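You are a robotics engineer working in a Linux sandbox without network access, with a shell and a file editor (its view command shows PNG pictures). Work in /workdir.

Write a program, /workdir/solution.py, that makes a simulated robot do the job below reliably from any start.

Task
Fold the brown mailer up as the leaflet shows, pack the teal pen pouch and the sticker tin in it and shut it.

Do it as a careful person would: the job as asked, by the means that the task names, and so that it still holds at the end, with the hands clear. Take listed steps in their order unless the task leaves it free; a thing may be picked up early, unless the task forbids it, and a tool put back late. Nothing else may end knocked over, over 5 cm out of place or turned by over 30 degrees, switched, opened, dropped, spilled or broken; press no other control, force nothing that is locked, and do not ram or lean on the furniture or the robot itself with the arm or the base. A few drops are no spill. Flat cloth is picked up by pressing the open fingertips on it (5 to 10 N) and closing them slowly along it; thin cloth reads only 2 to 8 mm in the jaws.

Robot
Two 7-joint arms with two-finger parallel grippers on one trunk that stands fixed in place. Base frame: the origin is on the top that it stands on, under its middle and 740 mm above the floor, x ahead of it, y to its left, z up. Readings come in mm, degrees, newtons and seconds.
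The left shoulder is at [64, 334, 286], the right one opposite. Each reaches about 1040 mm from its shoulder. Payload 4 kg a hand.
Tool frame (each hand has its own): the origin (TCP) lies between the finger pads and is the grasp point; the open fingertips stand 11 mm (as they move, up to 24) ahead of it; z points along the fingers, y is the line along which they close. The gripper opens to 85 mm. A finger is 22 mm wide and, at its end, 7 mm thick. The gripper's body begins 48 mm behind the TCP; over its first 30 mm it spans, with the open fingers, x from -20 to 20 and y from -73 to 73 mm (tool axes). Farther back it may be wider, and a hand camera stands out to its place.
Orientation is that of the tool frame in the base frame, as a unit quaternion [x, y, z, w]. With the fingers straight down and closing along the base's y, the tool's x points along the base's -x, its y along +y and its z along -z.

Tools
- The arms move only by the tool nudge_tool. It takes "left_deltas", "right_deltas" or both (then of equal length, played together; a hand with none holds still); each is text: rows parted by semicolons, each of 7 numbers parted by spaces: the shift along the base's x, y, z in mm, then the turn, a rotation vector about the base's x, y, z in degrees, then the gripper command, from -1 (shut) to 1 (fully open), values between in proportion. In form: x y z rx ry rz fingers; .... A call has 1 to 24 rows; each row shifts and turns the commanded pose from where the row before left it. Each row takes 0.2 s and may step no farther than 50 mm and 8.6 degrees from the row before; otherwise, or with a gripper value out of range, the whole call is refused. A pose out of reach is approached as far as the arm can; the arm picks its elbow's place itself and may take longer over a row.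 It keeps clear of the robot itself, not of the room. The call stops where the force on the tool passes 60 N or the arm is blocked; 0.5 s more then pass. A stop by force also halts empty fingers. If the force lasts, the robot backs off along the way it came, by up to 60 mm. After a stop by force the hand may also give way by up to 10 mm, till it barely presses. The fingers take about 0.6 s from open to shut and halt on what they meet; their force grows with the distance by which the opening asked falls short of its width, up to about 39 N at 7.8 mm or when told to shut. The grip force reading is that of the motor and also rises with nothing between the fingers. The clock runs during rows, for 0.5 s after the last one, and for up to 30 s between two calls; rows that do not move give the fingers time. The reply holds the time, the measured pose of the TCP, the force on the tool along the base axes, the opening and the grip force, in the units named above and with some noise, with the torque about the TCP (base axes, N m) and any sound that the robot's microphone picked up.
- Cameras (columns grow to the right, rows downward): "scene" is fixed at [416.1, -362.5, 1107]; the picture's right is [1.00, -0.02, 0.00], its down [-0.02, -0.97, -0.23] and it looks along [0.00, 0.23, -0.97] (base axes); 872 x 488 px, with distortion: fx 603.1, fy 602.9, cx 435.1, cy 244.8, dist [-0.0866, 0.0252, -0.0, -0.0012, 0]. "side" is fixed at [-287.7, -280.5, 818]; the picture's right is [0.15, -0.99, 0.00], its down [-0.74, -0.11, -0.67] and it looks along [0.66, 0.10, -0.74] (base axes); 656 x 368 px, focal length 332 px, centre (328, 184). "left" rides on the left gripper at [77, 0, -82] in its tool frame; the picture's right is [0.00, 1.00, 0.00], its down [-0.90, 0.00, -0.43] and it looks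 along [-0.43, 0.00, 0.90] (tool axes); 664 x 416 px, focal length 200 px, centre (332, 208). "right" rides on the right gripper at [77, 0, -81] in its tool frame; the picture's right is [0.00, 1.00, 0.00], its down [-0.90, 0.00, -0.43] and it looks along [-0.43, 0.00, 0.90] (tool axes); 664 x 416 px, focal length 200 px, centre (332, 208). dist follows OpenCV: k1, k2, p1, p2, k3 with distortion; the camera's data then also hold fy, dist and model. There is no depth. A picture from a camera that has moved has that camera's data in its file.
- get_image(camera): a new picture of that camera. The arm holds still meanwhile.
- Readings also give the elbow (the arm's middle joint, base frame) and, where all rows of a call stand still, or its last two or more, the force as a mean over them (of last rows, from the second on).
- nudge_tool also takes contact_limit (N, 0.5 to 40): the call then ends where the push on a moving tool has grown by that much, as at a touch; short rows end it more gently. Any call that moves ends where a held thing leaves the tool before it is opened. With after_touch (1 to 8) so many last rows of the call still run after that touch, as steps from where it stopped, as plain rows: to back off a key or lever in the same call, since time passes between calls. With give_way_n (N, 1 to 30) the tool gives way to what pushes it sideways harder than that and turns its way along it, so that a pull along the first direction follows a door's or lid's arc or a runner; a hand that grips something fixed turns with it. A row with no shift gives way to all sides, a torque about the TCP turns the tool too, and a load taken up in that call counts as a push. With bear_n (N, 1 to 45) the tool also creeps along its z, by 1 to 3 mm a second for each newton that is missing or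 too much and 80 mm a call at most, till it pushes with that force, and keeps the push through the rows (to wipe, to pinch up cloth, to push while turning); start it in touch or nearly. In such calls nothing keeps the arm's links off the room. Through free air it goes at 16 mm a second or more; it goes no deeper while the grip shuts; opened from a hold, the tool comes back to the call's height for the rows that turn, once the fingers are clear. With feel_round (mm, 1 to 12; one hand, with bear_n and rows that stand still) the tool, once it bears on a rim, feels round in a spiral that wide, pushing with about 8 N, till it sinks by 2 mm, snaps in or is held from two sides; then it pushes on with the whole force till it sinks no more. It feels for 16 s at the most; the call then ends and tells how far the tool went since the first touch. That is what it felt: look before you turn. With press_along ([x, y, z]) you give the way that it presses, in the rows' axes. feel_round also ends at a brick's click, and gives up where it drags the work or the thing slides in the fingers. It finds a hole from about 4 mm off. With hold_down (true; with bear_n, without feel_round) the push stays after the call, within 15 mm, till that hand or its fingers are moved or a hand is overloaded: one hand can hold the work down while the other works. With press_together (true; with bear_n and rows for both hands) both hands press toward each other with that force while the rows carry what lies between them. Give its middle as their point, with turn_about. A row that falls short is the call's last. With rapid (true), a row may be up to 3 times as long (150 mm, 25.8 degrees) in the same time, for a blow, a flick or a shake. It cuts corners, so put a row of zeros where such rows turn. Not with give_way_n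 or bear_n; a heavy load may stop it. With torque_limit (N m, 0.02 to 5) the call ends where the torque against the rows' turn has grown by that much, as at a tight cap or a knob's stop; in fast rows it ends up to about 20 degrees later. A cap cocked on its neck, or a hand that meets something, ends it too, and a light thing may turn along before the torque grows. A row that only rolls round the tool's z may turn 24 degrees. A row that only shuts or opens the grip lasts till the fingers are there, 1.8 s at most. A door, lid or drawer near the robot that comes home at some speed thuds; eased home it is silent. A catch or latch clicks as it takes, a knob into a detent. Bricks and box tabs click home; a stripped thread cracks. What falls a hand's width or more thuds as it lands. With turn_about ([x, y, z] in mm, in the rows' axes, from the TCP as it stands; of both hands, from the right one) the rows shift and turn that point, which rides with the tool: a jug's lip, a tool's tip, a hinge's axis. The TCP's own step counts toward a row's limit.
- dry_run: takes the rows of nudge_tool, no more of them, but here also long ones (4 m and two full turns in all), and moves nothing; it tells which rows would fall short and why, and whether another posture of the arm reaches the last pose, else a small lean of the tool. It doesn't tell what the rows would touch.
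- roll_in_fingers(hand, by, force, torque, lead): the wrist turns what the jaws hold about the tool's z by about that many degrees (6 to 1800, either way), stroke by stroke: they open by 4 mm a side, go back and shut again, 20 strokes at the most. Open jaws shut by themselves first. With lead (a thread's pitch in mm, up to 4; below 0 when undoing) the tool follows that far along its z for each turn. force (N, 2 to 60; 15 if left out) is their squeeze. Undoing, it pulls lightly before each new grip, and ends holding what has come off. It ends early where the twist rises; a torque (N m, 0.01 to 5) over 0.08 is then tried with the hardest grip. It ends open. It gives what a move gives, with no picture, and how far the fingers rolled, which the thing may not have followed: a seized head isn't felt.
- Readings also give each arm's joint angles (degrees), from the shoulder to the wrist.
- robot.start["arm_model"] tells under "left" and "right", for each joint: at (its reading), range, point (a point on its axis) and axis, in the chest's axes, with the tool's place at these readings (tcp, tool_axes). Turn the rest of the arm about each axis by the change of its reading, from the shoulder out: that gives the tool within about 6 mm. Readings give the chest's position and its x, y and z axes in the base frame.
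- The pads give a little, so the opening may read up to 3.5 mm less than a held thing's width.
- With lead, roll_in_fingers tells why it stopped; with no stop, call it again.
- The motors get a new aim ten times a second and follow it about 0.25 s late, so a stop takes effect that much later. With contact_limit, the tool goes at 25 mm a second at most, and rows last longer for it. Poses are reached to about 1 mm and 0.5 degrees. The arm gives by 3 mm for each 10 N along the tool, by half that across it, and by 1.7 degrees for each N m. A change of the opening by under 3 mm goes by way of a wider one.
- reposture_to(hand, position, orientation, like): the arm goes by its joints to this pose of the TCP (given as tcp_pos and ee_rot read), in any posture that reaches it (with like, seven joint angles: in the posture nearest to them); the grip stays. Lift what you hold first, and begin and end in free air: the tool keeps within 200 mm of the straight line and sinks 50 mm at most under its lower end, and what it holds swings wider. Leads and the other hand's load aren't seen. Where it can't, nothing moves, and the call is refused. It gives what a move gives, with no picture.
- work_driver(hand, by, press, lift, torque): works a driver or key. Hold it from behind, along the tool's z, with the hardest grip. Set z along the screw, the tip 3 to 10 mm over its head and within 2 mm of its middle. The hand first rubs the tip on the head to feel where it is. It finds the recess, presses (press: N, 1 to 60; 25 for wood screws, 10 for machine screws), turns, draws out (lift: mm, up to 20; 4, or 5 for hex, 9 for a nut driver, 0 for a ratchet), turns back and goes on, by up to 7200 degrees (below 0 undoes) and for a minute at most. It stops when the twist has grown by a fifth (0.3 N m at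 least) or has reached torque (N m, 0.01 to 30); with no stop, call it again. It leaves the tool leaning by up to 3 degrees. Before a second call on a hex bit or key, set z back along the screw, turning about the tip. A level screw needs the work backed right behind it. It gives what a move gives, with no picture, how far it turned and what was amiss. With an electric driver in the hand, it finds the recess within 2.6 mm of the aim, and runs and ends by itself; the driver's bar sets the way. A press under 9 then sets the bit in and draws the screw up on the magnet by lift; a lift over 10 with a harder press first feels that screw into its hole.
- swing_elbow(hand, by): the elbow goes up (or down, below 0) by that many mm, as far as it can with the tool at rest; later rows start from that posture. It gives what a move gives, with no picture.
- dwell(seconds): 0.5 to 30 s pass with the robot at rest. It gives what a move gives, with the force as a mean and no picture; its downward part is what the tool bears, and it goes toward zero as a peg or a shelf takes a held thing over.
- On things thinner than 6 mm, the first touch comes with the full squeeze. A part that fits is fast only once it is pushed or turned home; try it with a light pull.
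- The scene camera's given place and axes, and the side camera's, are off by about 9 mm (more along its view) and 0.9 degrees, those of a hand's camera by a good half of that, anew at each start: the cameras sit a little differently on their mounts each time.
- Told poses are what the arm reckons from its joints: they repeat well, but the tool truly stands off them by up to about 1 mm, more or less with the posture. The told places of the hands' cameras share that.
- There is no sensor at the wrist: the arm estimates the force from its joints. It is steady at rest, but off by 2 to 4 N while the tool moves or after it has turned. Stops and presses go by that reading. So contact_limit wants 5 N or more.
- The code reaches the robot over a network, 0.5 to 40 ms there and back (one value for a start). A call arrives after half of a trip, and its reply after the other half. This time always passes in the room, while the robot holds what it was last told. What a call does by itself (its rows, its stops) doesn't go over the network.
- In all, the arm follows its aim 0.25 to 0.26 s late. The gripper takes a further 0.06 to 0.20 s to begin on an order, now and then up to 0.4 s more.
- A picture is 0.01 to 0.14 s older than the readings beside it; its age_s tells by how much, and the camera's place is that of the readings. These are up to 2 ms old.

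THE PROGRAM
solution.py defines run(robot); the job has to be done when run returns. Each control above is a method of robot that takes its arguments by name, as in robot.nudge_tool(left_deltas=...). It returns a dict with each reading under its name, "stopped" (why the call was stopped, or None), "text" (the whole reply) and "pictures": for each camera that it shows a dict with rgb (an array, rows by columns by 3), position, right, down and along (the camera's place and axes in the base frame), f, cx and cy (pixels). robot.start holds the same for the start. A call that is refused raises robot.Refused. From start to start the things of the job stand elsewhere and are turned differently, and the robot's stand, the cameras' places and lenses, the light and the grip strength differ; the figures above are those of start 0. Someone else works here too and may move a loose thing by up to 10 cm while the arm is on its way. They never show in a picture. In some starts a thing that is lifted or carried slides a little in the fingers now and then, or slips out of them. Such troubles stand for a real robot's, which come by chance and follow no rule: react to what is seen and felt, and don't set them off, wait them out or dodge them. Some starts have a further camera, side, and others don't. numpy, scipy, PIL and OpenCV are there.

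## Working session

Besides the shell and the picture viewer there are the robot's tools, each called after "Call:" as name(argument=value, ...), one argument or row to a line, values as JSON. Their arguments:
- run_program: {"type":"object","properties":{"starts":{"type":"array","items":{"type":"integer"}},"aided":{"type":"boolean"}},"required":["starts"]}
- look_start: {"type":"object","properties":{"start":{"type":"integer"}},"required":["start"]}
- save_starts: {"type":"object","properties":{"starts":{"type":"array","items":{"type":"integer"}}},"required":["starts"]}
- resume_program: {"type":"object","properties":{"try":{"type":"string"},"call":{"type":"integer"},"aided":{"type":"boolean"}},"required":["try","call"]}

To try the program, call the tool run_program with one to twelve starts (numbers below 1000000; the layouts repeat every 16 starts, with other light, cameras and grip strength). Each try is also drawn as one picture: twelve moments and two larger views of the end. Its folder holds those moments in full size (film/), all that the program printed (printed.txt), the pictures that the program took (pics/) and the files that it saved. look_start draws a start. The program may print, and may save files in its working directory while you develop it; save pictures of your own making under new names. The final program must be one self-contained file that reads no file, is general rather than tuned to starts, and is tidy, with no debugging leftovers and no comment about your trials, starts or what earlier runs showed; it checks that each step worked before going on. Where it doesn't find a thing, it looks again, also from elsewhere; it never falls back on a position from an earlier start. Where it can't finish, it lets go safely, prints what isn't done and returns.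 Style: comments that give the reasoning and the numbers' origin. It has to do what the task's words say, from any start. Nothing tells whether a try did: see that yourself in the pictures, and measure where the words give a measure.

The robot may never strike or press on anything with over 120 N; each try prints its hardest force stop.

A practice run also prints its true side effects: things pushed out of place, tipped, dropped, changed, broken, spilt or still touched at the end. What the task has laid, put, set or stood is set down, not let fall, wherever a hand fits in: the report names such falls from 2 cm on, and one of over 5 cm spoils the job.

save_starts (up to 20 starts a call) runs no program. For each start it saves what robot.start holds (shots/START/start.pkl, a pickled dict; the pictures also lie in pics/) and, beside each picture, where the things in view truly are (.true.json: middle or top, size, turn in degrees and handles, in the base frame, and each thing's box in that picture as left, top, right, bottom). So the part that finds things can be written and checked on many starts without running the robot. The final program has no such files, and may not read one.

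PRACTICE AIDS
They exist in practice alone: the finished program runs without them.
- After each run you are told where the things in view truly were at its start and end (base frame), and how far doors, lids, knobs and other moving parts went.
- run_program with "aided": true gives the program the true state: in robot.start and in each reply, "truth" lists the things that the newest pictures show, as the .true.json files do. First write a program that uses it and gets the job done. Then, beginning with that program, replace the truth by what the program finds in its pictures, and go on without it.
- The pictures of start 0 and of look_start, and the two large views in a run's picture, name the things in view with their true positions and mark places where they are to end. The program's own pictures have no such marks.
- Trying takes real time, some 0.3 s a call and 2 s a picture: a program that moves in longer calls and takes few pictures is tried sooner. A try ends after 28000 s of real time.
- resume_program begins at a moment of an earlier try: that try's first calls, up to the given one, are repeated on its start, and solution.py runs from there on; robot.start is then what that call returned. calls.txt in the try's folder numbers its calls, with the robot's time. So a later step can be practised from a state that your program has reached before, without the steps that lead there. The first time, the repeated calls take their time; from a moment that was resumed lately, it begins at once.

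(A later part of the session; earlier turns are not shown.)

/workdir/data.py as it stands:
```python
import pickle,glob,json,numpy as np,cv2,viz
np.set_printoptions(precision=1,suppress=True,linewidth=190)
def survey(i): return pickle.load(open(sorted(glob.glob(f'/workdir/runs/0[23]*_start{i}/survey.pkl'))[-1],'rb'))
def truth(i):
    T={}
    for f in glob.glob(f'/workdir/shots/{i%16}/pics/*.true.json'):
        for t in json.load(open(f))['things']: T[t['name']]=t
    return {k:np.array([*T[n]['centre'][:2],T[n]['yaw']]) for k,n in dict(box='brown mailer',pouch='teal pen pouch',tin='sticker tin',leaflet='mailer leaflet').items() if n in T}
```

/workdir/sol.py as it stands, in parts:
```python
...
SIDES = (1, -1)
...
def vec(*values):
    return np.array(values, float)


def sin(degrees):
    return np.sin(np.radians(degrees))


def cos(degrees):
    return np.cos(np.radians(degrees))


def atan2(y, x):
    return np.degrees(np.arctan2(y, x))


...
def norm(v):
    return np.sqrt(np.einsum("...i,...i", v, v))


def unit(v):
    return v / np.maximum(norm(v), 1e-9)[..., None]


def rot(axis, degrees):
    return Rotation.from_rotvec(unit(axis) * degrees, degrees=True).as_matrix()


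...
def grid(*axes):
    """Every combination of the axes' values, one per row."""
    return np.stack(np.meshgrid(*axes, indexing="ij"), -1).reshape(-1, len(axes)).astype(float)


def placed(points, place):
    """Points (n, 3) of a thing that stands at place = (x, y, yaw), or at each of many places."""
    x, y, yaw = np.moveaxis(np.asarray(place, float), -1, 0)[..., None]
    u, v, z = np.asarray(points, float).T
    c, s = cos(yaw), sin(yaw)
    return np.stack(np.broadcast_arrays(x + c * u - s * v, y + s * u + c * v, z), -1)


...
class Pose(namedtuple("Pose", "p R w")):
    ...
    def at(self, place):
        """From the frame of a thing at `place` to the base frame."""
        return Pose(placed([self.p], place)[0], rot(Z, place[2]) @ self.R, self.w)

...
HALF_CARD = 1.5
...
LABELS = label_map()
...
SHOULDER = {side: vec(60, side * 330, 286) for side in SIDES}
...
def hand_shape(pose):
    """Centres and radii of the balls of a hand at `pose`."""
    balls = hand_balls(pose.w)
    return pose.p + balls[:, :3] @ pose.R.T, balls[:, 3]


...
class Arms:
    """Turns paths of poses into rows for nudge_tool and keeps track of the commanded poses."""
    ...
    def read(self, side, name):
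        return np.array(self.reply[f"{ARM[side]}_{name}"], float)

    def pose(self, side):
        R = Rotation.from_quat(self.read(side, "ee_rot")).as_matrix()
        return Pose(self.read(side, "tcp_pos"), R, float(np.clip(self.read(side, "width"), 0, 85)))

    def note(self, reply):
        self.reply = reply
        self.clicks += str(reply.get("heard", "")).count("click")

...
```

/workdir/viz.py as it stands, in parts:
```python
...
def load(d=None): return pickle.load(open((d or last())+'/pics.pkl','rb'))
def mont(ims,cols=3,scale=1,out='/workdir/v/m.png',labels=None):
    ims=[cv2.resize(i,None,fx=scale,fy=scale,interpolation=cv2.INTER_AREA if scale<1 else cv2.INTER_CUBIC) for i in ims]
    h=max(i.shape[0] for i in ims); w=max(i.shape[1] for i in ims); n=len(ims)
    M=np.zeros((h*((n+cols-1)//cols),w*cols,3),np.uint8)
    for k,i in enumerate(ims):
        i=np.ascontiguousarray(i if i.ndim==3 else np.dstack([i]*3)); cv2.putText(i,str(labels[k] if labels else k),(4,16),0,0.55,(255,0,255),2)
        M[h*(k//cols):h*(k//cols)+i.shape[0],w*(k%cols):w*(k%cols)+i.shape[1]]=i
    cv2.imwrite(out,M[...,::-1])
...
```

View /workdir/v/m.png

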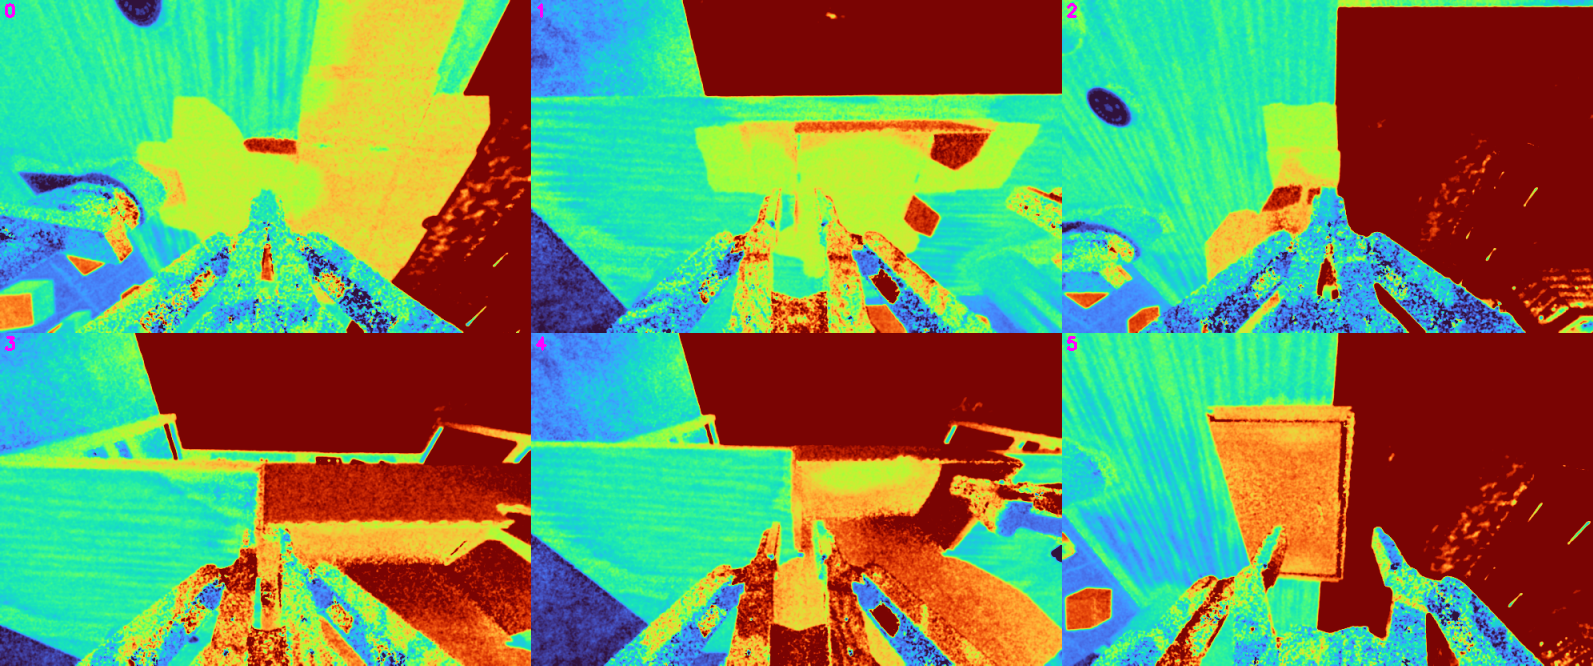

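```bash
cd /workdir && cat > src/40_vision.py <<'E'
# ---------------------------------------------------------------------------- seeing

def ball_chain(start, end, radius):
    """Balls (x, y, z, radius) that cover a rod."""
    count = int(norm(end - start) / radius) + 2
    return np.c_[np.linspace(start, end, count), np.full(count, radius)]


# The robot's own fixed parts: the arms' columns, the trunk's foot, its bracket and its pole.
TRUNK = np.vstack([ball_chain(SHOULDER[s] * (1, 1, 0), SHOULDER[s], 50) for s in SIDES]
                  + [ball_chain(vec(0, 0, 50), vec(0, 0, 110), 46),
                     ball_chain(vec(-40, 0, 130), vec(-80, 0, 130), 36),
                     ball_chain(vec(0, 0, 130), vec(0, 0, 900), 22)])


class View:
    """One picture with its camera, and which of its pixels are not hidden by the robot.

    Card and table top differ little in brightness, but card is redder. `red` is a mix of the
    log colour ratios in which the wood's grain cancels; it is 0 for the table, about 1 for
    flat card, up to 4 for card in shade and more for the floor. `warm` is 1 for the table and
    near 0 for anything grey."""

    def __init__(self, camera, picture, robot_balls, table_colour=None):
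        self.camera = camera
        self.told = np.array(picture["position"], float)
        self.axes = np.array([picture[k] for k in ("right", "down", "along")], float)
        self.focal = vec(picture["f"], picture.get("fy", picture["f"]))
        self.centre = vec(picture["cx"], picture["cy"])
        self.dist = np.array(picture.get("dist", np.zeros(5)), float)
        self.error = np.zeros(6)  # how the camera sits off its told pose: shift, then turn

        logs = np.log(cv2.GaussianBlur(np.float32(picture["rgb"]), (0, 0), 0.7) + 4)
        red_green, green_blue = logs[..., 0] - logs[..., 1], logs[..., 1] - logs[..., 2]
        red = 32 * red_green - 13 * green_blue
        self.light = logs[..., 1]
        self.free = self.not_behind(robot_balls)
        if table_colour is None:  # most of what is light and yellowish is table top
            wood = (self.free > 0.5) & (abs(green_blue - 0.29) < 0.13) & (abs(red - 1) < 3)
            wood &= self.light > 4.3
            table_colour = [np.median(c[wood] if wood.any() else c)
                            for c in (red, green_blue, self.light)]
        self.table_colour = table_colour
        self.red = red - table_colour[0]
        self.warm = 1 + (green_blue - table_colour[1]) / 0.24
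        self.light = self.light - table_colour[2]

    def not_behind(self, balls):
        height, width = self.light.shape
        pixels = grid(np.arange(1.5, height, 4), np.arange(1.5, width, 4))[:, ::-1]
        flat = cv2.undistortPoints(((pixels - self.centre) / self.focal)[:, None], np.eye(3),
                                   self.dist)[:, 0]
        rays = unit(np.c_[flat, np.ones(len(flat))]) @ self.axes
        to_ball, radius = balls[:, :3] - self.told, balls[:, 3] + 3
        tangent = norm(to_ball) ** 2 - radius ** 2
        hit = rays @ to_ball[tangent > 0].T > np.sqrt(tangent[tangent > 0])
        return cv2.resize(np.float32(~hit.any(1)).reshape(-1, len(np.arange(1.5, width, 4))),
                          (width, height))

    @property
    def position(self):
        return self.told + self.error[:3] @ self.axes

    def project(self, points, error=None):
        """Pixels of points in the base frame; far outside the picture if behind the camera."""
        error = self.error if error is None else error
        seen = ((points - self.told) @ self.axes.T - error[:3]) @ rot(error[3:], norm(error[3:]))
        flat = np.clip(seen[..., :2] / np.maximum(seen[..., 2:], 1e-3), -3, 3)
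        if self.dist.any():
            k1, k2, p1, p2, k3 = self.dist
            r2 = np.minimum(norm(flat)[..., None] ** 2, 2.5)
            skew = vec(p2, p1)
            flat = flat * (1 + r2 * (k1 + r2 * (k2 + r2 * k3)) + 2 * (flat @ skew)[..., None])
            flat += r2 * skew
        return flat * self.focal + self.centre

    @staticmethod
    def sample(image, pixels):
        return ndimage.map_coordinates(image, np.moveaxis(pixels[..., ::-1], -1, 0), order=1)

    def table(self):
        return (abs(self.red + 0.2) < 0.75) & (self.warm > 0.55)

    def card(self):
        return (self.red >= 0.55) & (self.red < 4.5) & (self.warm > 0.7) & (self.warm < 2.4)

    def floor(self):
        return (self.red >= 4.5) & (self.warm > 1.2)

    def paper(self):
        return (self.warm < 0.55) & (self.light > -0.15)

    def teal(self):
        return self.red < -8

    def tin(self):
        """Grey or black: the tin's metal and its label."""
        return (self.warm < 0.6) & (self.red > -8) | (self.light < -1) & (abs(self.red + 3) < 4)


def evidence_map(views, evidence, xs, ys, z):
    """The mean of evidence(view), over the views that see them, for a level grid of points."""
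    points = grid(xs, ys, [z])
    total, seen = 0, 0.3
    for view in views:
        pixels = view.project(points)
        free = view.sample(view.free, pixels)
        total = total + free * view.sample(np.float32(evidence(view)), pixels)
        seen = seen + free
    return np.float32(total / seen).reshape(len(xs), len(ys))


def locate(views, is_thing, inside, outside, middle, reach, cell, yaws):
    """The place (x, y, yaw) within `reach` of `middle` where the points `inside` look most like
    a thing and the points `outside` least, and how well they do (1 at best, 0 by chance)."""
    points = np.vstack([inside, outside])
    weights = np.r_[np.full(len(inside), 0.5 / len(inside)),
                    np.full(len(outside), -0.5 / len(outside))]
    xs, ys = (np.arange(m - reach, m + reach, cell) for m in middle[:2])
    maps = {z: evidence_map(views, lambda view: 2.0 * is_thing(view) - 1, xs, ys, z)
            for z in np.unique(points[:, 2])}
    half = int(norm(points[:, :2]).max() / cell) + 2
    best = -1, None
    for yaw in yaws:
        cells = np.round(placed(points, (0, 0, yaw))[:, :2] / cell).astype(int) + half
        score = 0
        for z, level in maps.items():
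            kernel = np.zeros((2 * half + 1, 2 * half + 1), np.float32)
            np.add.at(kernel, tuple(cells[points[:, 2] == z].T), weights[points[:, 2] == z])
            score = score + cv2.filter2D(level, -1, kernel, borderType=cv2.BORDER_CONSTANT)
        score = cv2.GaussianBlur(score, (0, 0), 1)
        i, j = np.unravel_index(score.argmax(), score.shape)
        if score[i, j] > best[0]:
            best = score[i, j], vec(xs[i], ys[j], yaw)
    return best[::-1]


def find_blank(views):
    """Roughly where the flat blank lies: card inside its outline, none in a band around it."""
    points = grid(np.arange(-270, 271, 6), np.arange(-150, 296, 6), [HALF_CARD])
    column, row = (points[:, :2].astype(int) + 300).T
    gap = ndimage.distance_transform_edt(LABELS < 0)[row, column]
    return locate(views, View.card, points[gap == 0], points[(gap > 4) & (gap < 30)],
                  (350, 0), 850, 5, np.arange(-180, 180, 3))


# The leaflet's face slopes from its front edge on the table (-y) up to its back edge.
LEAFLET = vec(420, 193, 265)


def find_leaflet(views):
    """Where the leaflet stands: white along the border of its face and not just beyond."""
    def face(across, heights):
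        across, height = grid(across, heights).T
        return np.c_[across, LEAFLET[1] * (height / LEAFLET[2] - 0.5), np.maximum(height, 10)]

    across, heights = np.arange(-195, 196, 15), (10, 70, 130, 190, 255)
    inside = np.vstack([face(across, (10, 255)), face((-198, -185, 185, 198), heights)])
    outside = np.vstack([face(across, [-20]), face((-240, -225, 225, 240), heights)])
    return locate(views, View.paper, inside, outside, (200, 0), 900, 8, np.arange(-180, 180, 4))


def find_table(views):
    """The table's four edges as (outward direction, distance from the origin, is it a wall).
    The top is the rectangle that holds the most wood and the least else. An edge counts as a
    wall unless the floor shows right behind it."""
    steps = np.arange(-1300, 1300, 8)
    points = grid(steps, steps)
    wood = evidence_map(views, lambda v: 1.4 * (v.table() | v.card()) - 0.4 - v.floor(),
                        steps, steps, 0).ravel()
    floor = evidence_map(views, lambda v: v.floor() - 0.4, steps, steps, 0).ravel()
    points, wood, floor = points[wood != 0], wood[wood != 0], floor[wood != 0]

    def rectangle(angle):
        outward = np.array([(cos(angle + 90 * k), sin(angle + 90 * k)) for k in range(4)])
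        distance, limit, wall = outward @ points.T, np.full(4, 300.0), [True] * 4
        for k in (0, 2, 1, 3) * 2:
            lane = (distance[k - 1] < limit[k - 1]) & (distance[k - 3] < limit[k - 3])
            lane &= distance[k] >= 0
            limit[k] = np.bincount(distance[k, lane].astype(int), wood[lane], 1).cumsum().argmax() + 4
            wall[k] = floor[lane & (abs(distance[k] - limit[k] - 90) < 70)].sum() <= 0
        return wood[(distance.T < limit).all(1)].sum(), list(zip(outward, limit, wall))

    rough = max(range(-45, 45, 5), key=lambda angle: rectangle(angle)[0])
    return max(map(rectangle, range(rough - 3, rough + 4)), key=lambda found: found[0])[1]


E
python3 - <<'E'
s=open('/workdir/src/30_arms.py').read()
s=s.replace('''    def note(self, reply):''','''    def balls(self, side):
        """Balls (x, y, z, radius) that cover an arm as it stands."""
        centres, radii = hand_shape(self.pose(side))
        elbow = self.read(side, "elbow")
        return np.vstack([np.c_[centres, radii], ball_chain(centres[-1], elbow, 50),
                          ball_chain(elbow, SHOULDER[side], 58)])

    def note(self, reply):''')
open('/workdir/src/30_arms.py','w').write(s)
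E
cat >> data.py <<'E'
import sol,types
def arms_of(r): return sol.Arms(types.SimpleNamespace(start=r))
def views_of(i):
    S=survey(i); out=[]; col={}
    for r in S[::-1]:
        a=arms_of(r); balls=np.vstack([sol.TRUNK,a.balls(1),a.balls(-1)])
        for c,p in r['pictures'].items():
            v=sol.View(c,p,balls,col.get(c)); col[c]=v.table_colour; v.rgb=p['rgb']; out.append(v)
    return out
def classes(v):
    im=v.rgb//3
    for f,c in (('table',(200,200,0)),('card',(200,100,0)),('floor',(120,0,0)),('paper',(255,255,255)),('teal',(0,255,255))): im[getattr(v,f)()]=c
    m=v.free<0.5; im[m]=v.rgb[m]//2+np.uint8([0,0,100]); return im
E
./mk; cat > t1.py <<'E'
from sol import *; from data import *
viz.mont([classes(v) for i in (0,7,14) for v in views_of(i)[:4] if v.camera!='side'],3,0.72)
E
python3 t1.py
```

```text
(no output)
```

View /workdir/v/m.png

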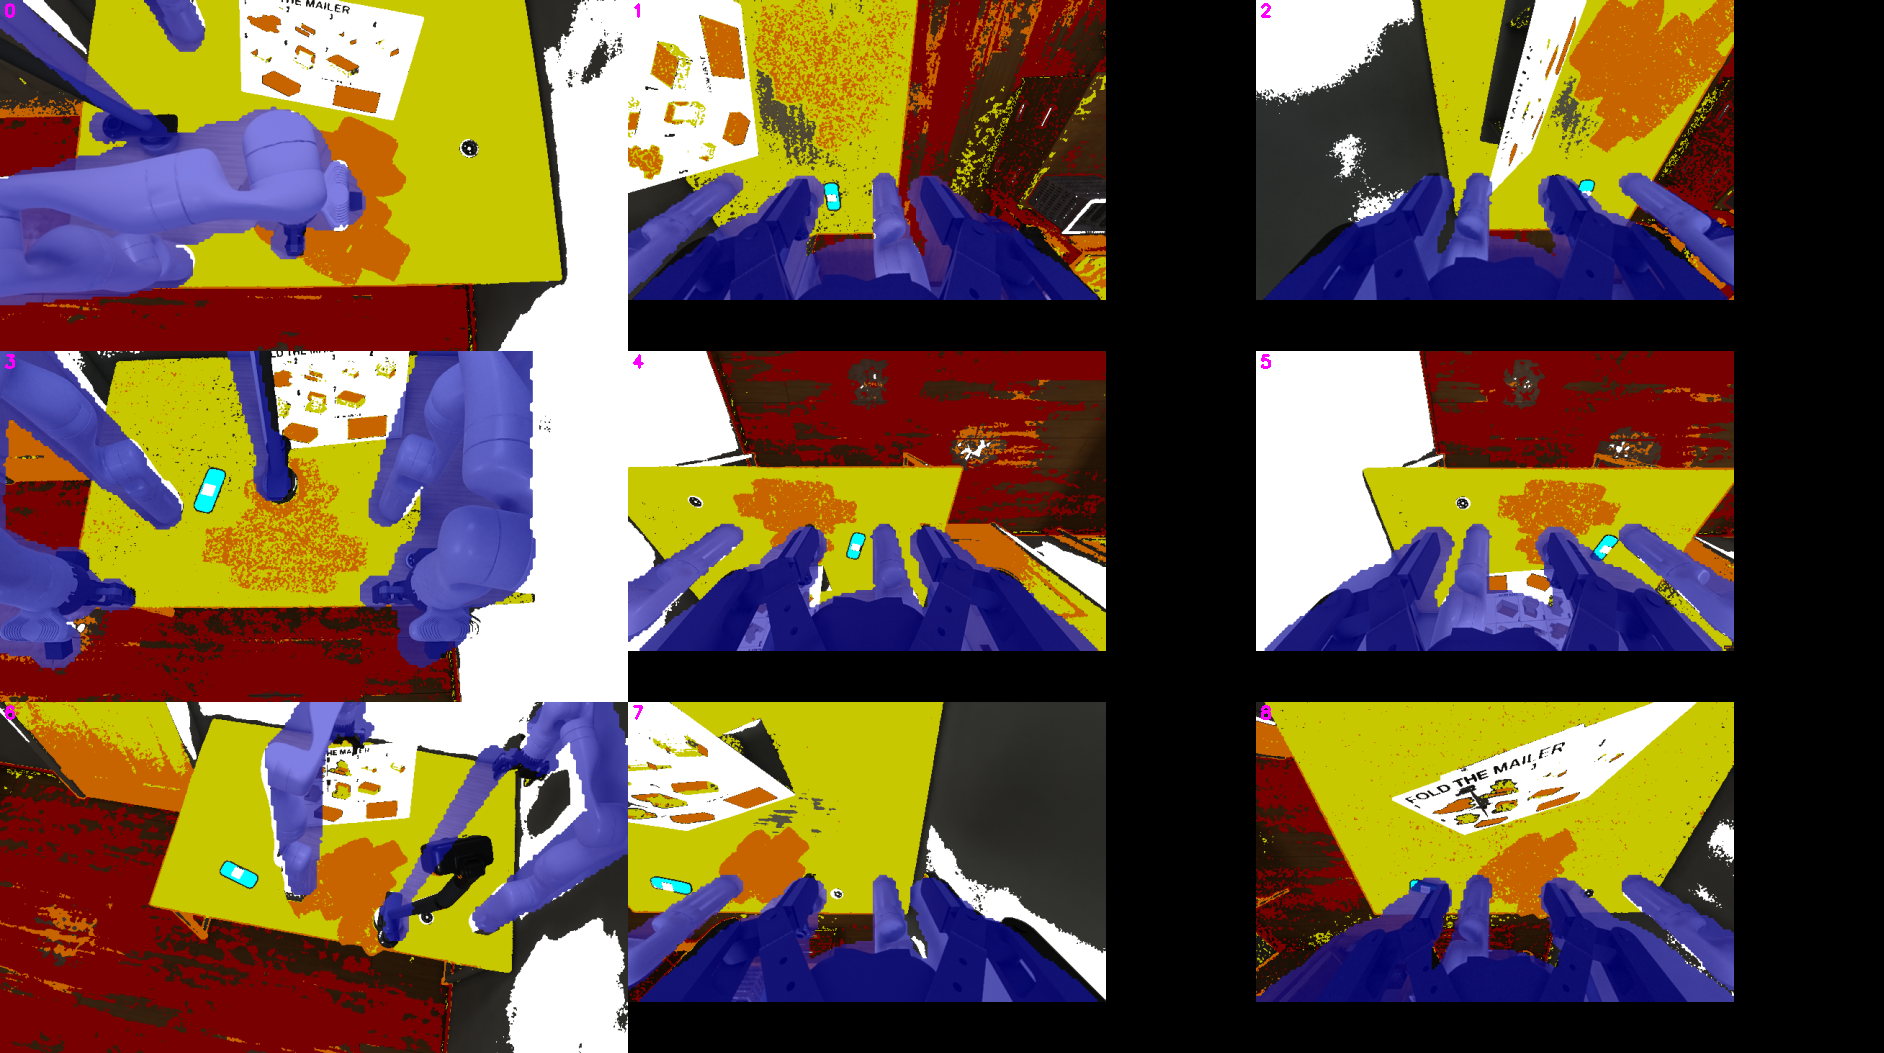

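```bash
cd /workdir && cat > ed.py <<'E'
import glob
def sub(a,b,n=1):
    hits=[f for f in sorted(glob.glob('/workdir/src/*.py')) if a in open(f).read()]
    c=sum(open(f).read().count(a) for f in hits)
    assert c==n or (n==0 and c),(c,a[:70])
    for f in hits: s=open(f).read(); open(f,'w').write(s.replace(a,b))
def redef(name,new,cls=None):
    "replace (or delete) a top-level def/class, or a method of cls"
    import ast
    for f in sorted(glob.glob('/workdir/src/*.py')):
        s=open(f).read(); body=ast.parse(s).body
        if cls: body=[m for c in body if getattr(c,'name',0)==cls for m in c.body]
        for n in body:
            if getattr(n,'name',0)==name:
                L=s.split('\n'); a=min([n.lineno]+[d.lineno for d in n.decorator_list])-1; b=n.end_lineno
                if not new.strip(): b+=1 if cls else 2
                open(f,'w').write('\n'.join(L[:a]+(new.strip('\n').split('\n') if new.strip() else [])+L[b:])); return
    raise KeyError(name)
E
python3 - <<'E'
from ed import *
redef('table','''
    def wood(self):
        """Table top or flat card."""
        return (abs(self.warm - 1.1) < 0.65) & (abs(self.red) < 2.5)
''','View')
redef('card','''
    def card(self):
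        return self.wood() * np.clip(self.red + 0.1, 0, 1)
''','View')
redef('floor','''
    def floor(self):
        return self.warm > 1.9
''','View')
sub('(v.table() | v.card())','v.wood()')
sub('np.median(c[wood] if wood.any() else c)','np.percentile(c[wood] if wood.any() else c, 40)')
E
./mk; cat > t1.py <<'E'
from sol import *; from data import *; import time
R={}
for i in range(16):
    t0=time.time(); V=views_of(i); T=truth(i); b,sb=find_blank(V); l,sl=find_leaflet(V); E=find_table(V); R[i]=dict(box=b,leaflet=l,edges=E)
    print(i,b-T['box'],'%.2f'%sb,'leaf',l,'%.2f'%sl,[(int(round(atan2(*n[::-1]))),int(d),'W' if w else '') for n,d,w in E],'%.0f'%(time.time()-t0))
pickle.dump(R,open('rooms.pkl','wb'))
E
python3 t1.py
```

```text
0 [-1.  0. -1.] 0.65 leaf [ 516. -700.  -92.] 0.41 [(-1, 1064, 'W'), (89, 452, 'W'), (179, 231, ''), (-91, 385, '')] 3
1 [-2.  3.  1.] 0.56 leaf [-188. -300.  100.] 0.41 [(-13, 418, ''), (77, 505, 'W'), (167, 430, 'W'), (-103, 1359, 'W')] 3
2 [-3.  9.  0.] 0.56 leaf [ 660. -532. -180.] 0.44 [(-2, 1314, 'W'), (88, 418, 'W'), (178, 1048, 'W'), (-92, 712, 'W')] 2
3 [-1.  2.  1.] 0.64 leaf [-260. -340.   32.] 0.41 [(-15, 380, ''), (75, 590, 'W'), (165, 477, 'W'), (-105, 1376, 'W')] 2
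4 [ 8.  1. -1.] 0.56 leaf [-492. -732.  -12.] 0.48 [(0, 400, ''), (90, 544, 'W'), (180, 447, 'W'), (-90, 1304, 'W')] 2
5 [ 0.  4. -2.] 0.65 leaf [-44. 684.  92.] 0.39 [(0, 400, ''), (90, 648, 'W'), (180, 495, 'W'), (-90, 640, '')] 3
6 [4. 4. 1.] 0.65 leaf [-180.  -28.   76.] 0.34 [(-1, 354, ''), (89, 600, 'W'), (179, 475, 'W'), (-91, 676, '')] 2
7 [-6. 11.  1.] 0.51 leaf [-244.  164.   96.] 0.39 [(-12, 302, ''), (78, 714, 'W'), (168, 635, 'W'), (-102, 1461, 'W')] 2
8 [-2.  5. -2.] 0.52 leaf [-220.  -44.  100.] 0.50 [(0, 344, ''), (90, 728, 'W'), (180, 528, 'W'), (-90, 576, 'W')] 2
9 [-2.  9.  1.] 0.52 leaf [-300. -252.  -92.] 0.41 [(0, 400, 'W'), (90, 488, 'W'), (180, 463, 'W'), (-90, 896, 'W')] 2
10 [0. 2. 2.] 0.54 leaf [-340.  -92.  -80.] 0.40 [(0, 400, ''), (90, 656, 'W'), (180, 471, 'W'), (-90, 656, 'W')] 3
11 [ 1. -1. -1.] 0.55 leaf [-172. -300.  104.] 0.47 [(0, 400, ''), (90, 448, 'W'), (180, 448, 'W'), (-90, 864, 'W')] 2
12 [1. 7. 1.] 0.53 leaf [-468.  -36.   20.] 0.42 [(0, 392, ''), (90, 760, 'W'), (180, 488, 'W'), (-90, 536, '')] 3
13 [-2.  1.  0.] 0.58 leaf [-172. -220.   96.] 0.44 [(0, 392, ''), (90, 456, 'W'), (180, 471, 'W'), (-90, 840, 'W')] 2
14 [-3.  0.  0.] 0.46 leaf [-124. -540.  148.] 0.40 [(0, 752, 'W'), (90, 840, ''), (180, 111, ''), (-90, 479, 'W')] 3
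15 [ 2. -1. -1.] 0.71 leaf [-188.   76.   92.] 0.49 [(-1, 402, ''), (89, 668, 'W'), (179, 451, 'W'), (-91, 640, '')] 2
```

```bash
cd /workdir && python3 - <<'E'
from ed import *
sub("1.4 * v.wood() - 0.4 - v.floor()","1.5 * v.wood() - 0.5 - 4 * v.floor()")
sub("(abs(self.red) < 2.5)","(abs(self.red - 0.3) < 1.7)")
sub("cell, yaws):","cell, yaws, allowed=None):")
sub("    best = -1, None\n","    mask = allowed(grid(xs, ys, [0])).reshape(len(xs), len(ys)) if allowed else True\n    best = -2, None\n")
sub("score = cv2.GaussianBlur(score, (0, 0), 1)","score = np.where(mask, cv2.GaussianBlur(score, (0, 0), 1), -1)")
sub("def find_leaflet(views):","def find_leaflet(views, on_table):")
sub("(200, 0), 900, 8, np.arange(-180, 180, 4))","(200, 0), 900, 8, np.arange(-180, 180, 4),\n                  lambda points: on_table(points) > 110)")
E
./mk; cat > t1.py <<'E'
from sol import *; from data import *; import time
R={}; ims=[]
for i in range(16):
    t0=time.time(); V=views_of(i); T=truth(i); b,sb=find_blank(V); E=find_table(V); on=lambda p:np.min([d-p[...,:2]@n for n,d,w in E],0); l,sl=find_leaflet(V,on); R[i]=dict(box=b,leaflet=l,edges=E)
    print(i,b-T['box'],'%.2f'%sb,'leaf',l,T.get('leaflet',''),'%.2f'%sl,[(int(round(atan2(*n[::-1]))),int(d),'W' if w else '') for n,d,w in E],'%.0f'%(time.time()-t0))
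    v=V[0]; im=v.rgb.copy(); q=placed([(-210,-96,0),(210,-96,0),(210,96,265),(-210,96,265)],l); cv2.polylines(im,[np.int32(v.project(q))],True,(255,0,0),2)
    for k in range(4):
        c=[np.r_[E[k][0]*E[k][1]+E[j][0]*E[j][1],0] for j in (k-1,k-3)]; cv2.polylines(im,[np.int32(v.project(np.linspace(*c,30)))],False,(0,0,255) if E[k][2] else (0,255,0),2)
    ims.append(im)
pickle.dump(R,open('rooms.pkl','wb')); viz.mont(ims,4,0.5)
E
python3 t1.py
```

```text
0 [-1.  0. -1.] 0.65 leaf [436. 132. -12.] [440. 177. -12.] 0.41 [(-1, 1063, 'W'), (89, 450, 'W'), (179, 230, ''), (-91, 377, '')] 3
1 [-2.  3.  1.] 0.56 leaf [-188. -300.  100.]  0.41 [(0, 400, ''), (90, 448, 'W'), (180, 480, 'W'), (-90, 832, 'W')] 2
2 [-3.  9.  0.] 0.57 leaf [ 660. -532. -180.] [ 304. -178. -180.] 0.44 [(-21, 1384, 'W'), (69, 378, 'W'), (159, 728, 'W'), (-111, 654, 'W')] 2
3 [-1.  2.  1.] 0.64 leaf [-260. -340.   32.]  0.41 [(0, 384, ''), (90, 552, 'W'), (180, 440, 'W'), (-90, 744, 'W')] 2
4 [ 8.  1. -1.] 0.56 leaf [-148. -220.   88.]  0.41 [(0, 400, ''), (90, 544, 'W'), (180, 447, 'W'), (-90, 760, 'W')] 2
5 [ 0.  4. -2.] 0.65 leaf [-148.   76.  100.]  0.36 [(0, 392, ''), (90, 648, 'W'), (180, 495, 'W'), (-90, 632, '')] 3
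6 [4. 4. 1.] 0.65 leaf [-180.  -28.   76.]  0.34 [(-1, 350, ''), (89, 600, 'W'), (179, 475, 'W'), (-91, 676, '')] 2
7 [-6. 11.  1.] 0.51 leaf [-244.  164.   96.]  0.39 [(0, 344, ''), (90, 720, 'W'), (180, 520, 'W'), (-90, 576, 'W')] 2
8 [-2.  5. -2.] 0.52 leaf [-220.  -44.  100.]  0.50 [(0, 344, ''), (90, 720, 'W'), (180, 528, 'W'), (-90, 568, 'W')] 3
9 [-2.  9.  1.] 0.52 leaf [-300. -252.  -92.]  0.41 [(0, 392, 'W'), (90, 488, 'W'), (180, 463, 'W'), (-90, 840, 'W')] 2
10 [0. 2. 2.] 0.54 leaf [-340.  -92.  -80.]  0.40 [(0, 400, ''), (90, 648, 'W'), (180, 471, 'W'), (-90, 624, 'W')] 2
11 [ 1. -1. -1.] 0.55 leaf [-172. -300.  104.]  0.47 [(0, 392, ''), (90, 448, 'W'), (180, 440, 'W'), (-90, 848, 'W')] 2
12 [ 1.  2. -2.] 0.54 leaf [-300.  -92.   28.]  0.39 [(1, 385, ''), (91, 758, 'W'), (-179, 478, 'W'), (-89, 537, '')] 3
13 [-2.  1.  0.] 0.58 leaf [-172. -220.   96.]  0.44 [(0, 392, ''), (90, 448, 'W'), (180, 471, 'W'), (-90, 832, 'W')] 2
14 [-3.  0.  0.] 0.46 leaf [548. 260. 108.] [454. 195. -73.] 0.30 [(0, 752, 'W'), (90, 824, ''), (180, 95, ''), (-90, 479, 'W')] 2
15 [ 2. -1. -1.] 0.71 leaf [-188.   76.   92.]  0.49 [(0, 392, ''), (90, 664, 'W'), (180, 447, 'W'), (-90, 640, '')] 2
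```

View /workdir/v/m.png

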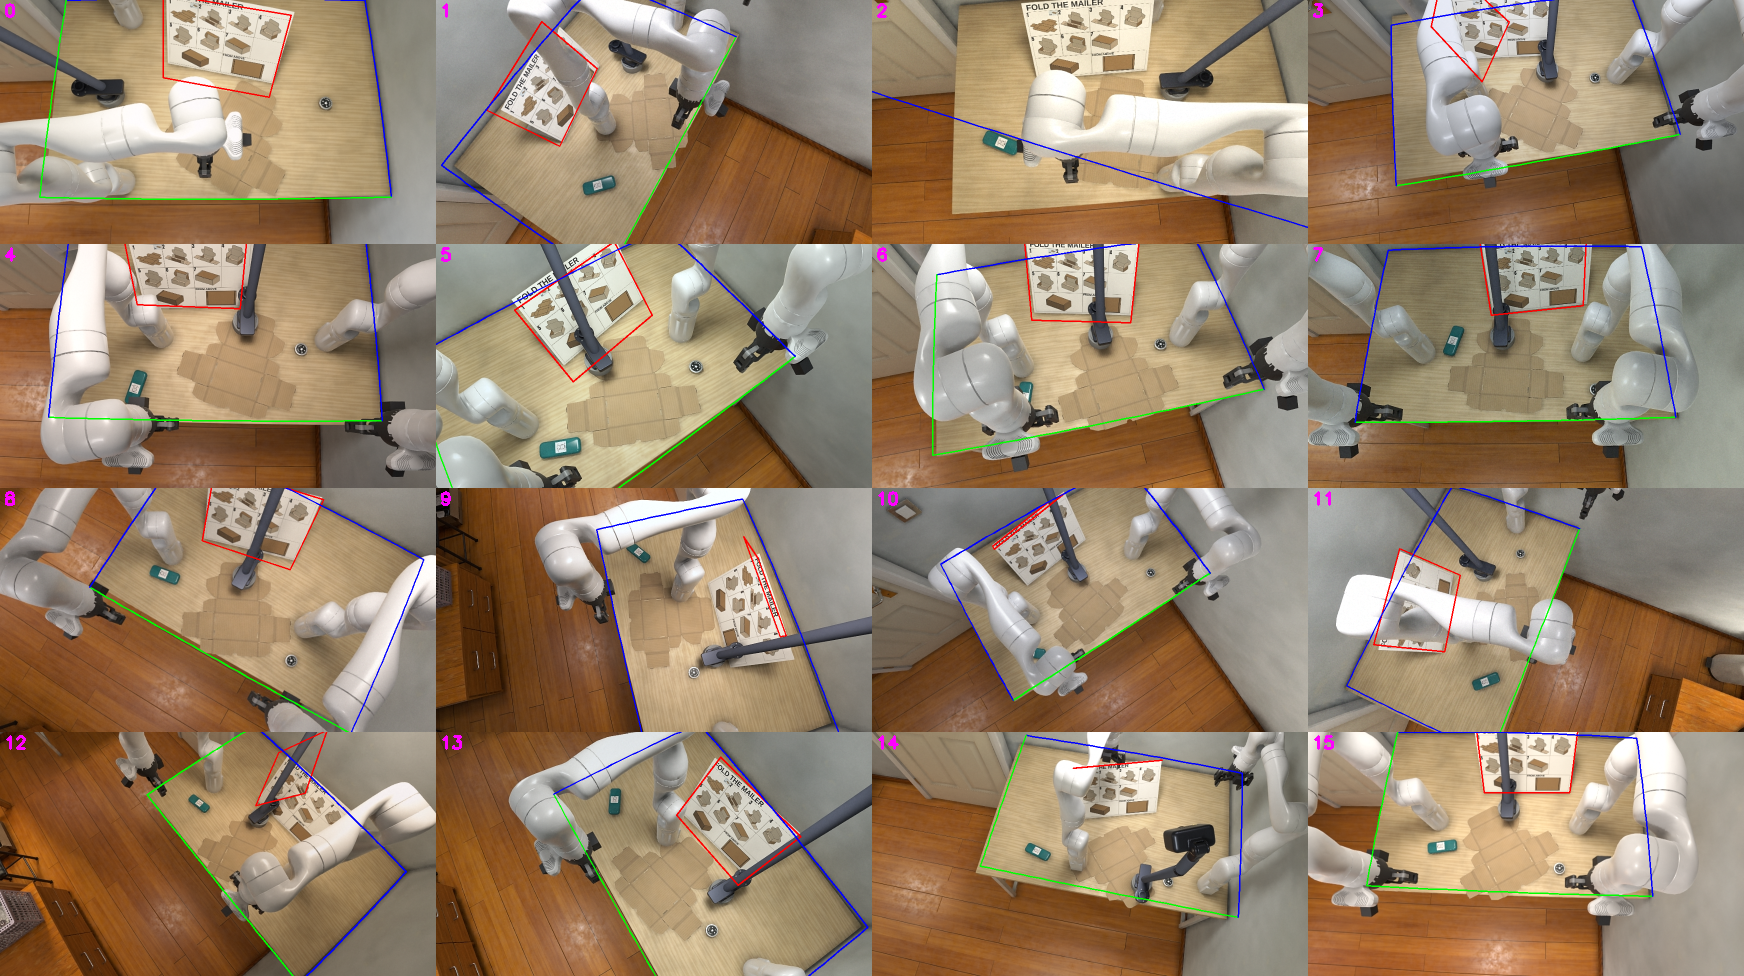

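```bash
cd /workdir && cat > t2.py <<'E'
from sol import *; from data import *
ims=[]
for i in (2,9,14):
    V=views_of(i); T=truth(i)
    for v in V[:4]:
        im=v.rgb//3; im[v.wood()]=(200,200,0); im[v.floor()]=(140,0,0); im[v.paper()]=255; im[v.free<.5]=(0,0,120); ims.append(cv2.resize(im,(470,280))); print(i,v.camera,np.round(v.table_colour,2).tolist(),end='; ')
viz.mont(ims,4,1)
# leaflet profile: carve in its own frame
ys=np.arange(-130,121,10); 
for z in range(280,-1,-20):
    tot=0;n=0
    for i in (0,2,14):
        if z==280: globals()['V%d'%i]=views_of(i)
        for v in globals()['V%d'%i]:
            px=v.project(placed(grid(ys,[-202,202],[z])[:,[1,0,2]],truth(i)['leaflet'])); f=v.sample(v.free,px); tot=tot+f*v.sample(np.float32(v.paper()),px); n=n+f
    print('\n%3d'%z,''.join('%d'%min(9,10*a) for a in tot.reshape(-1,2).sum(1)/n.reshape(-1,2).sum(1)),end='')
E
python3 t2.py
```

```text
2 scene [0.44999998807907104, 0.3199999928474426, 5.019999980926514]; 2 right [2.5999999046325684, 0.33000001311302185, 4.920000076293945]; 2 left [0.4300000071525574, 0.28999999165534973, 5.139999866485596]; 2 side [0.10000000149011612, 0.23000000417232513, 4.949999809265137]; 9 scene [1.3300000429153442, 0.27000001072883606, 5.010000228881836]; 9 right [1.7200000286102295, 0.3199999928474426, 4.960000038146973]; 9 left [1.190000057220459, 0.25999999046325684, 5.079999923706055]; 9 side [2.1600000858306885, 0.33000001311302185, 5.039999961853027]; 14 scene [0.6800000071525574, 0.25999999046325684, 5.039999961853027]; 14 right [0.20999999344348907, 0.23999999463558197, 5.230000019073486]; 14 left [0.7699999809265137, 0.27000001072883606, 4.989999771118164]; 14 side [-0.25999999046325684, 0.23000000417232513, 5.110000133514404]; 
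280 23222224444556443452222423
260 11222211333344443773322222
240 12323311234333447664332322
220 11233322222333567664444422
200 11112223332235777655443542
180 12111233323347766642433544
160 12211222223674676643323433
140 12222113346776667553343522
120 12232223467877666655444533
100 12222244677767766466555544
 80 11222357877766777545554555
 60 11123588867666777555445455
 40 11134878766777776555545444
 20 01127787776577776665555444
  0 00046786655666876665545343
```

View /workdir/v/m.png

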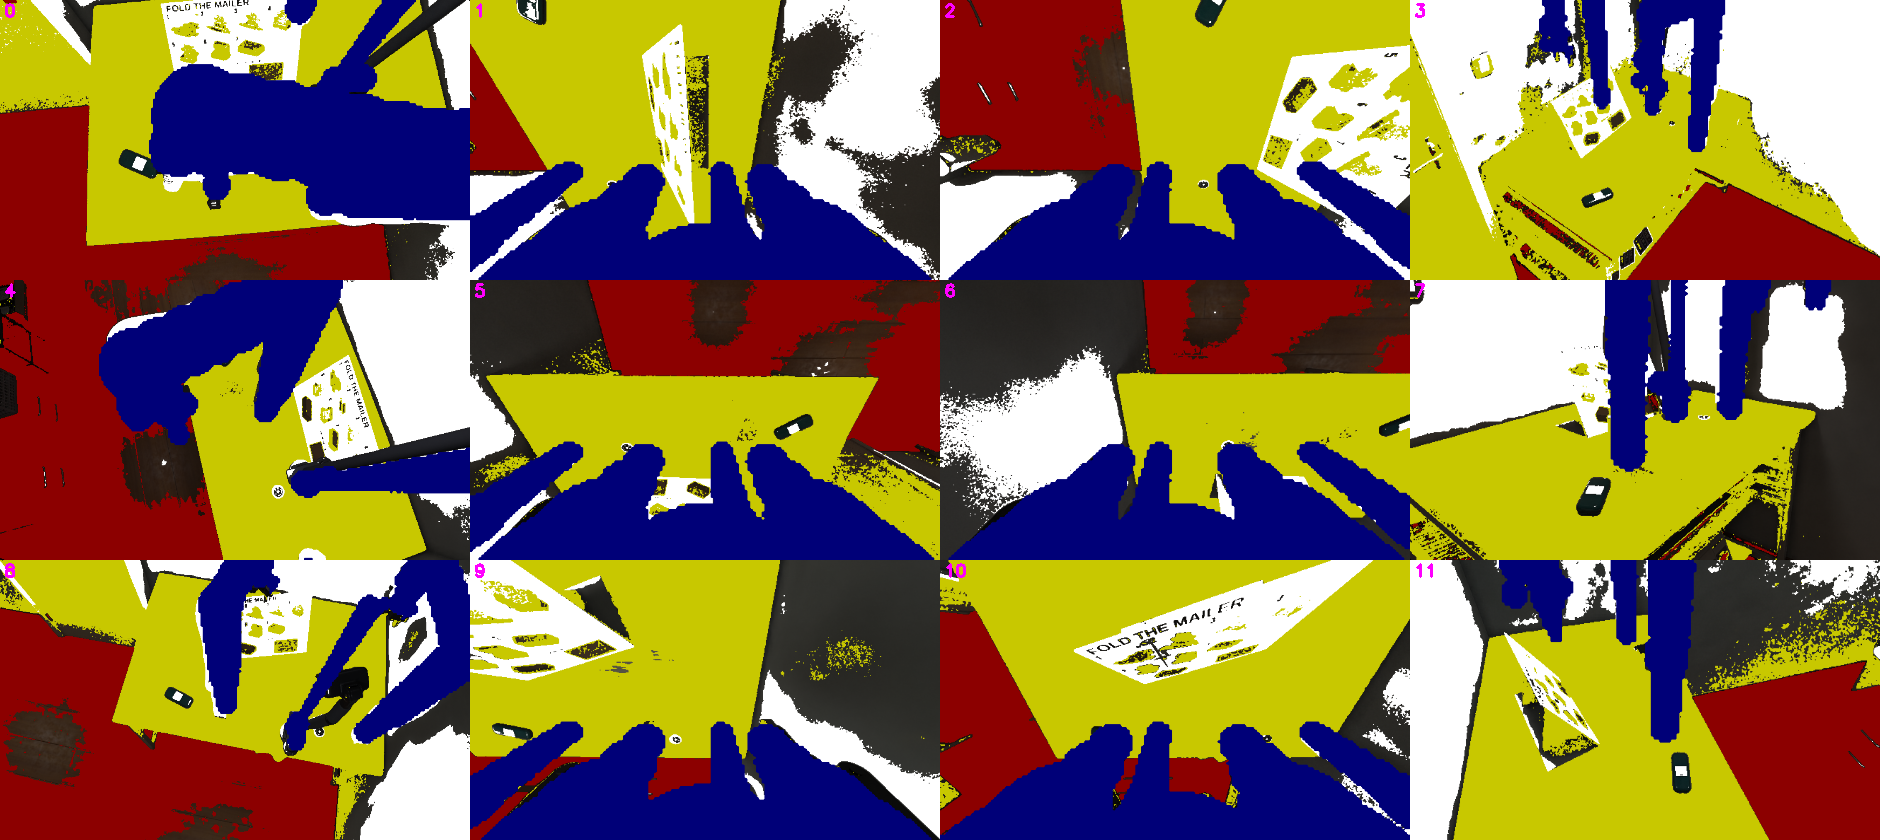

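```bash
cd /workdir && sed -i "s/        for c,p in r\['pictures'\].items():/        for c,p in r['pictures'].items():\n            if c=='side': continue/" data.py && python3 - <<'E'
from ed import *
sub("return self.warm > 1.9","return (self.warm > 1.9) | (self.red > 3)")
sub("LEAFLET = vec(420, 193, 265)","LEAFLET_HALF, LEAFLET_FRONT, LEAFLET_SLOPE = vec(210, 97, 133), -90, 0.51")
sub("# The leaflet's face slopes from its front edge on the table (-y) up to its back edge.","# The leaflet's stand: half its size, where its face meets the table, and how far back the\n# face goes for each mm of height.")
sub("LEAFLET[1] * (height / LEAFLET[2] - 0.5)","LEAFLET_FRONT + LEAFLET_SLOPE * height")
sub("face(across, [-20]), face(","face(across, (-40, 285)), face(")
sub("    points, wood, floor = points[wood","    wood /= 1 + (norm(points) / 800) ** 4  # far off, doors and shelves pass for wood\n    points, wood, floor = points[wood")
E
./mk; python3 t1.py
```

```text
0 [ 4.  5. -1.] 0.65 leaf [452. 180. -12.] [440. 177. -12.] 0.48 [(-1, 1064, 'W'), (89, 457, 'W'), (179, 223, ''), (-91, 378, '')] 2
1 [3. 8. 1.] 0.61 leaf [-188. -284.  100.]  0.33 [(0, 400, ''), (90, 456, 'W'), (180, 432, 'W'), (-90, 815, '')] 3
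2 [-3.  4.  0.] 0.53 leaf [ 308. -180. -180.] [ 304. -178. -180.] 0.36 [(0, 840, ''), (90, 400, ''), (180, 432, 'W'), (-90, 456, 'W')] 2
3 [-11.   2.  -2.] 0.64 leaf [-220. -156.   84.]  0.26 [(-2, 386, ''), (88, 561, 'W'), (178, 457, 'W'), (-92, 740, '')] 2
4 [ 8.  1. -1.] 0.60 leaf [-124. -188.   88.]  0.25 [(0, 392, ''), (90, 544, 'W'), (180, 463, 'W'), (-90, 728, 'W')] 2
5 [-5.  4.  1.] 0.67 leaf [-220.   84.  100.]  0.40 [(0, 392, ''), (90, 664, 'W'), (180, 495, 'W'), (-90, 632, '')] 3
6 [4. 9. 1.] 0.66 leaf [-204.  -20.   76.]  0.44 [(-1, 353, ''), (89, 600, 'W'), (179, 475, 'W'), (-91, 673, '')] 3
7 [-1. 11.  1.] 0.48 leaf [-236.  156.   96.]  0.32 [(0, 344, ''), (90, 704, 'W'), (180, 520, 'W'), (-90, 576, '')] 2
8 [-2.  5.  1.] 0.53 leaf [-228.  -44.  112.]  0.34 [(0, 328, ''), (90, 720, 'W'), (180, 528, 'W'), (-90, 568, '')] 3
9 [3. 4. 1.] 0.52 leaf [-172. -172.   84.]  0.43 [(0, 392, ''), (90, 464, 'W'), (180, 455, 'W'), (-90, 840, '')] 3
10 [ 5.  2. -1.] 0.55 leaf [-204.  -68.   96.]  0.55 [(0, 392, ''), (90, 656, 'W'), (180, 432, 'W'), (-90, 624, '')] 3
11 [ 1. -1. -1.] 0.56 leaf [-188. -316.  108.]  0.41 [(0, 392, ''), (90, 456, 'W'), (180, 464, 'W'), (-90, 848, 'W')] 3
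12 [-4.  2.  1.] 0.58 leaf [-268.   -4. -160.]  0.29 [(1, 382, ''), (91, 754, 'W'), (-179, 473, 'W'), (-89, 536, '')] 3
13 [ -2. -14.   0.] 0.58 leaf [-204. -228.  100.]  0.46 [(-1, 389, ''), (89, 447, 'W'), (179, 466, 'W'), (-91, 833, '')] 2
14 [-13.  10.   0.] 0.47 leaf [428. 212. -80.] [454. 195. -73.] 0.28 [(0, 696, 'W'), (90, 824, ''), (180, 88, ''), (-90, 447, 'W')] 3
15 [ 2. -1. -1.] 0.69 leaf [-180.   76.   92.]  0.40 [(0, 392, ''), (90, 672, 'W'), (180, 439, 'W'), (-90, 640, '')] 3
```

```bash
cd /workdir && cat > t2.py <<'E'
from sol import *; from data import *; import sol
R=pickle.load(open('rooms.pkl','rb')); VV={i:views_of(i) for i in (0,2,14,3,4,12)}
for nm,f in dict(a=lambda s:(s.warm<0.55)&(s.light>-0.7),b=lambda s:(s.warm<0.6)*np.clip((s.light+0.8)/0.7,0,1),c=lambda s:(s.warm<0.45)&(s.light>-0.4)).items():
    View.paper=f
    for i,V in VV.items():
        E=R[i]['edges']; on=lambda p:np.min([d-p[...,:2]@n for n,d,w in E],0); l,sl=find_leaflet(V,on); print(nm,i,l-truth(i).get('leaflet',0),'%.2f'%sl,end=' | ')
    print()
ims=[]
for v in VV[14]:
    im=v.rgb.copy(); q=placed([(-210,-90,0),(210,-90,0),(210,45,265),(-210,45,265)],truth(14)['leaflet']); cv2.polylines(im,[np.int32(v.project(q))],True,(255,0,0),1); ims.append(im)
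viz.mont(ims,3,0.55)
E
python3 t2.py
```

```text
a 0 [12.  3.  0.] 0.48 | a 2 [ 4. -2.  0.] 0.32 | a 14 [-10.   9.   1.] 0.26 | a 3 [-188. -148.   84.] 0.27 | a 4 [-124. -188.   88.] 0.26 | a 12 [-188.  100.   92.] 0.27 | 
b 0 [12.  3.  0.] 0.48 | b 2 [ 4. -2.  0.] 0.34 | b 14 [-10.   9.   1.] 0.27 | b 3 [-220. -156.   84.] 0.27 | b 4 [-124. -188.   88.] 0.26 | b 12 [-188.  100.   92.] 0.26 | 
c 0 [12.  3.  0.] 0.47 | c 2 [ 4. -2.  0.] 0.34 | c 14 [-34.  17.  -7.] 0.25 | c 3 [-332. -292.    8.] 0.25 | c 4 [ -44. -172.   88.] 0.25 | c 12 [-188.  100.   92.] 0.23 | 
```

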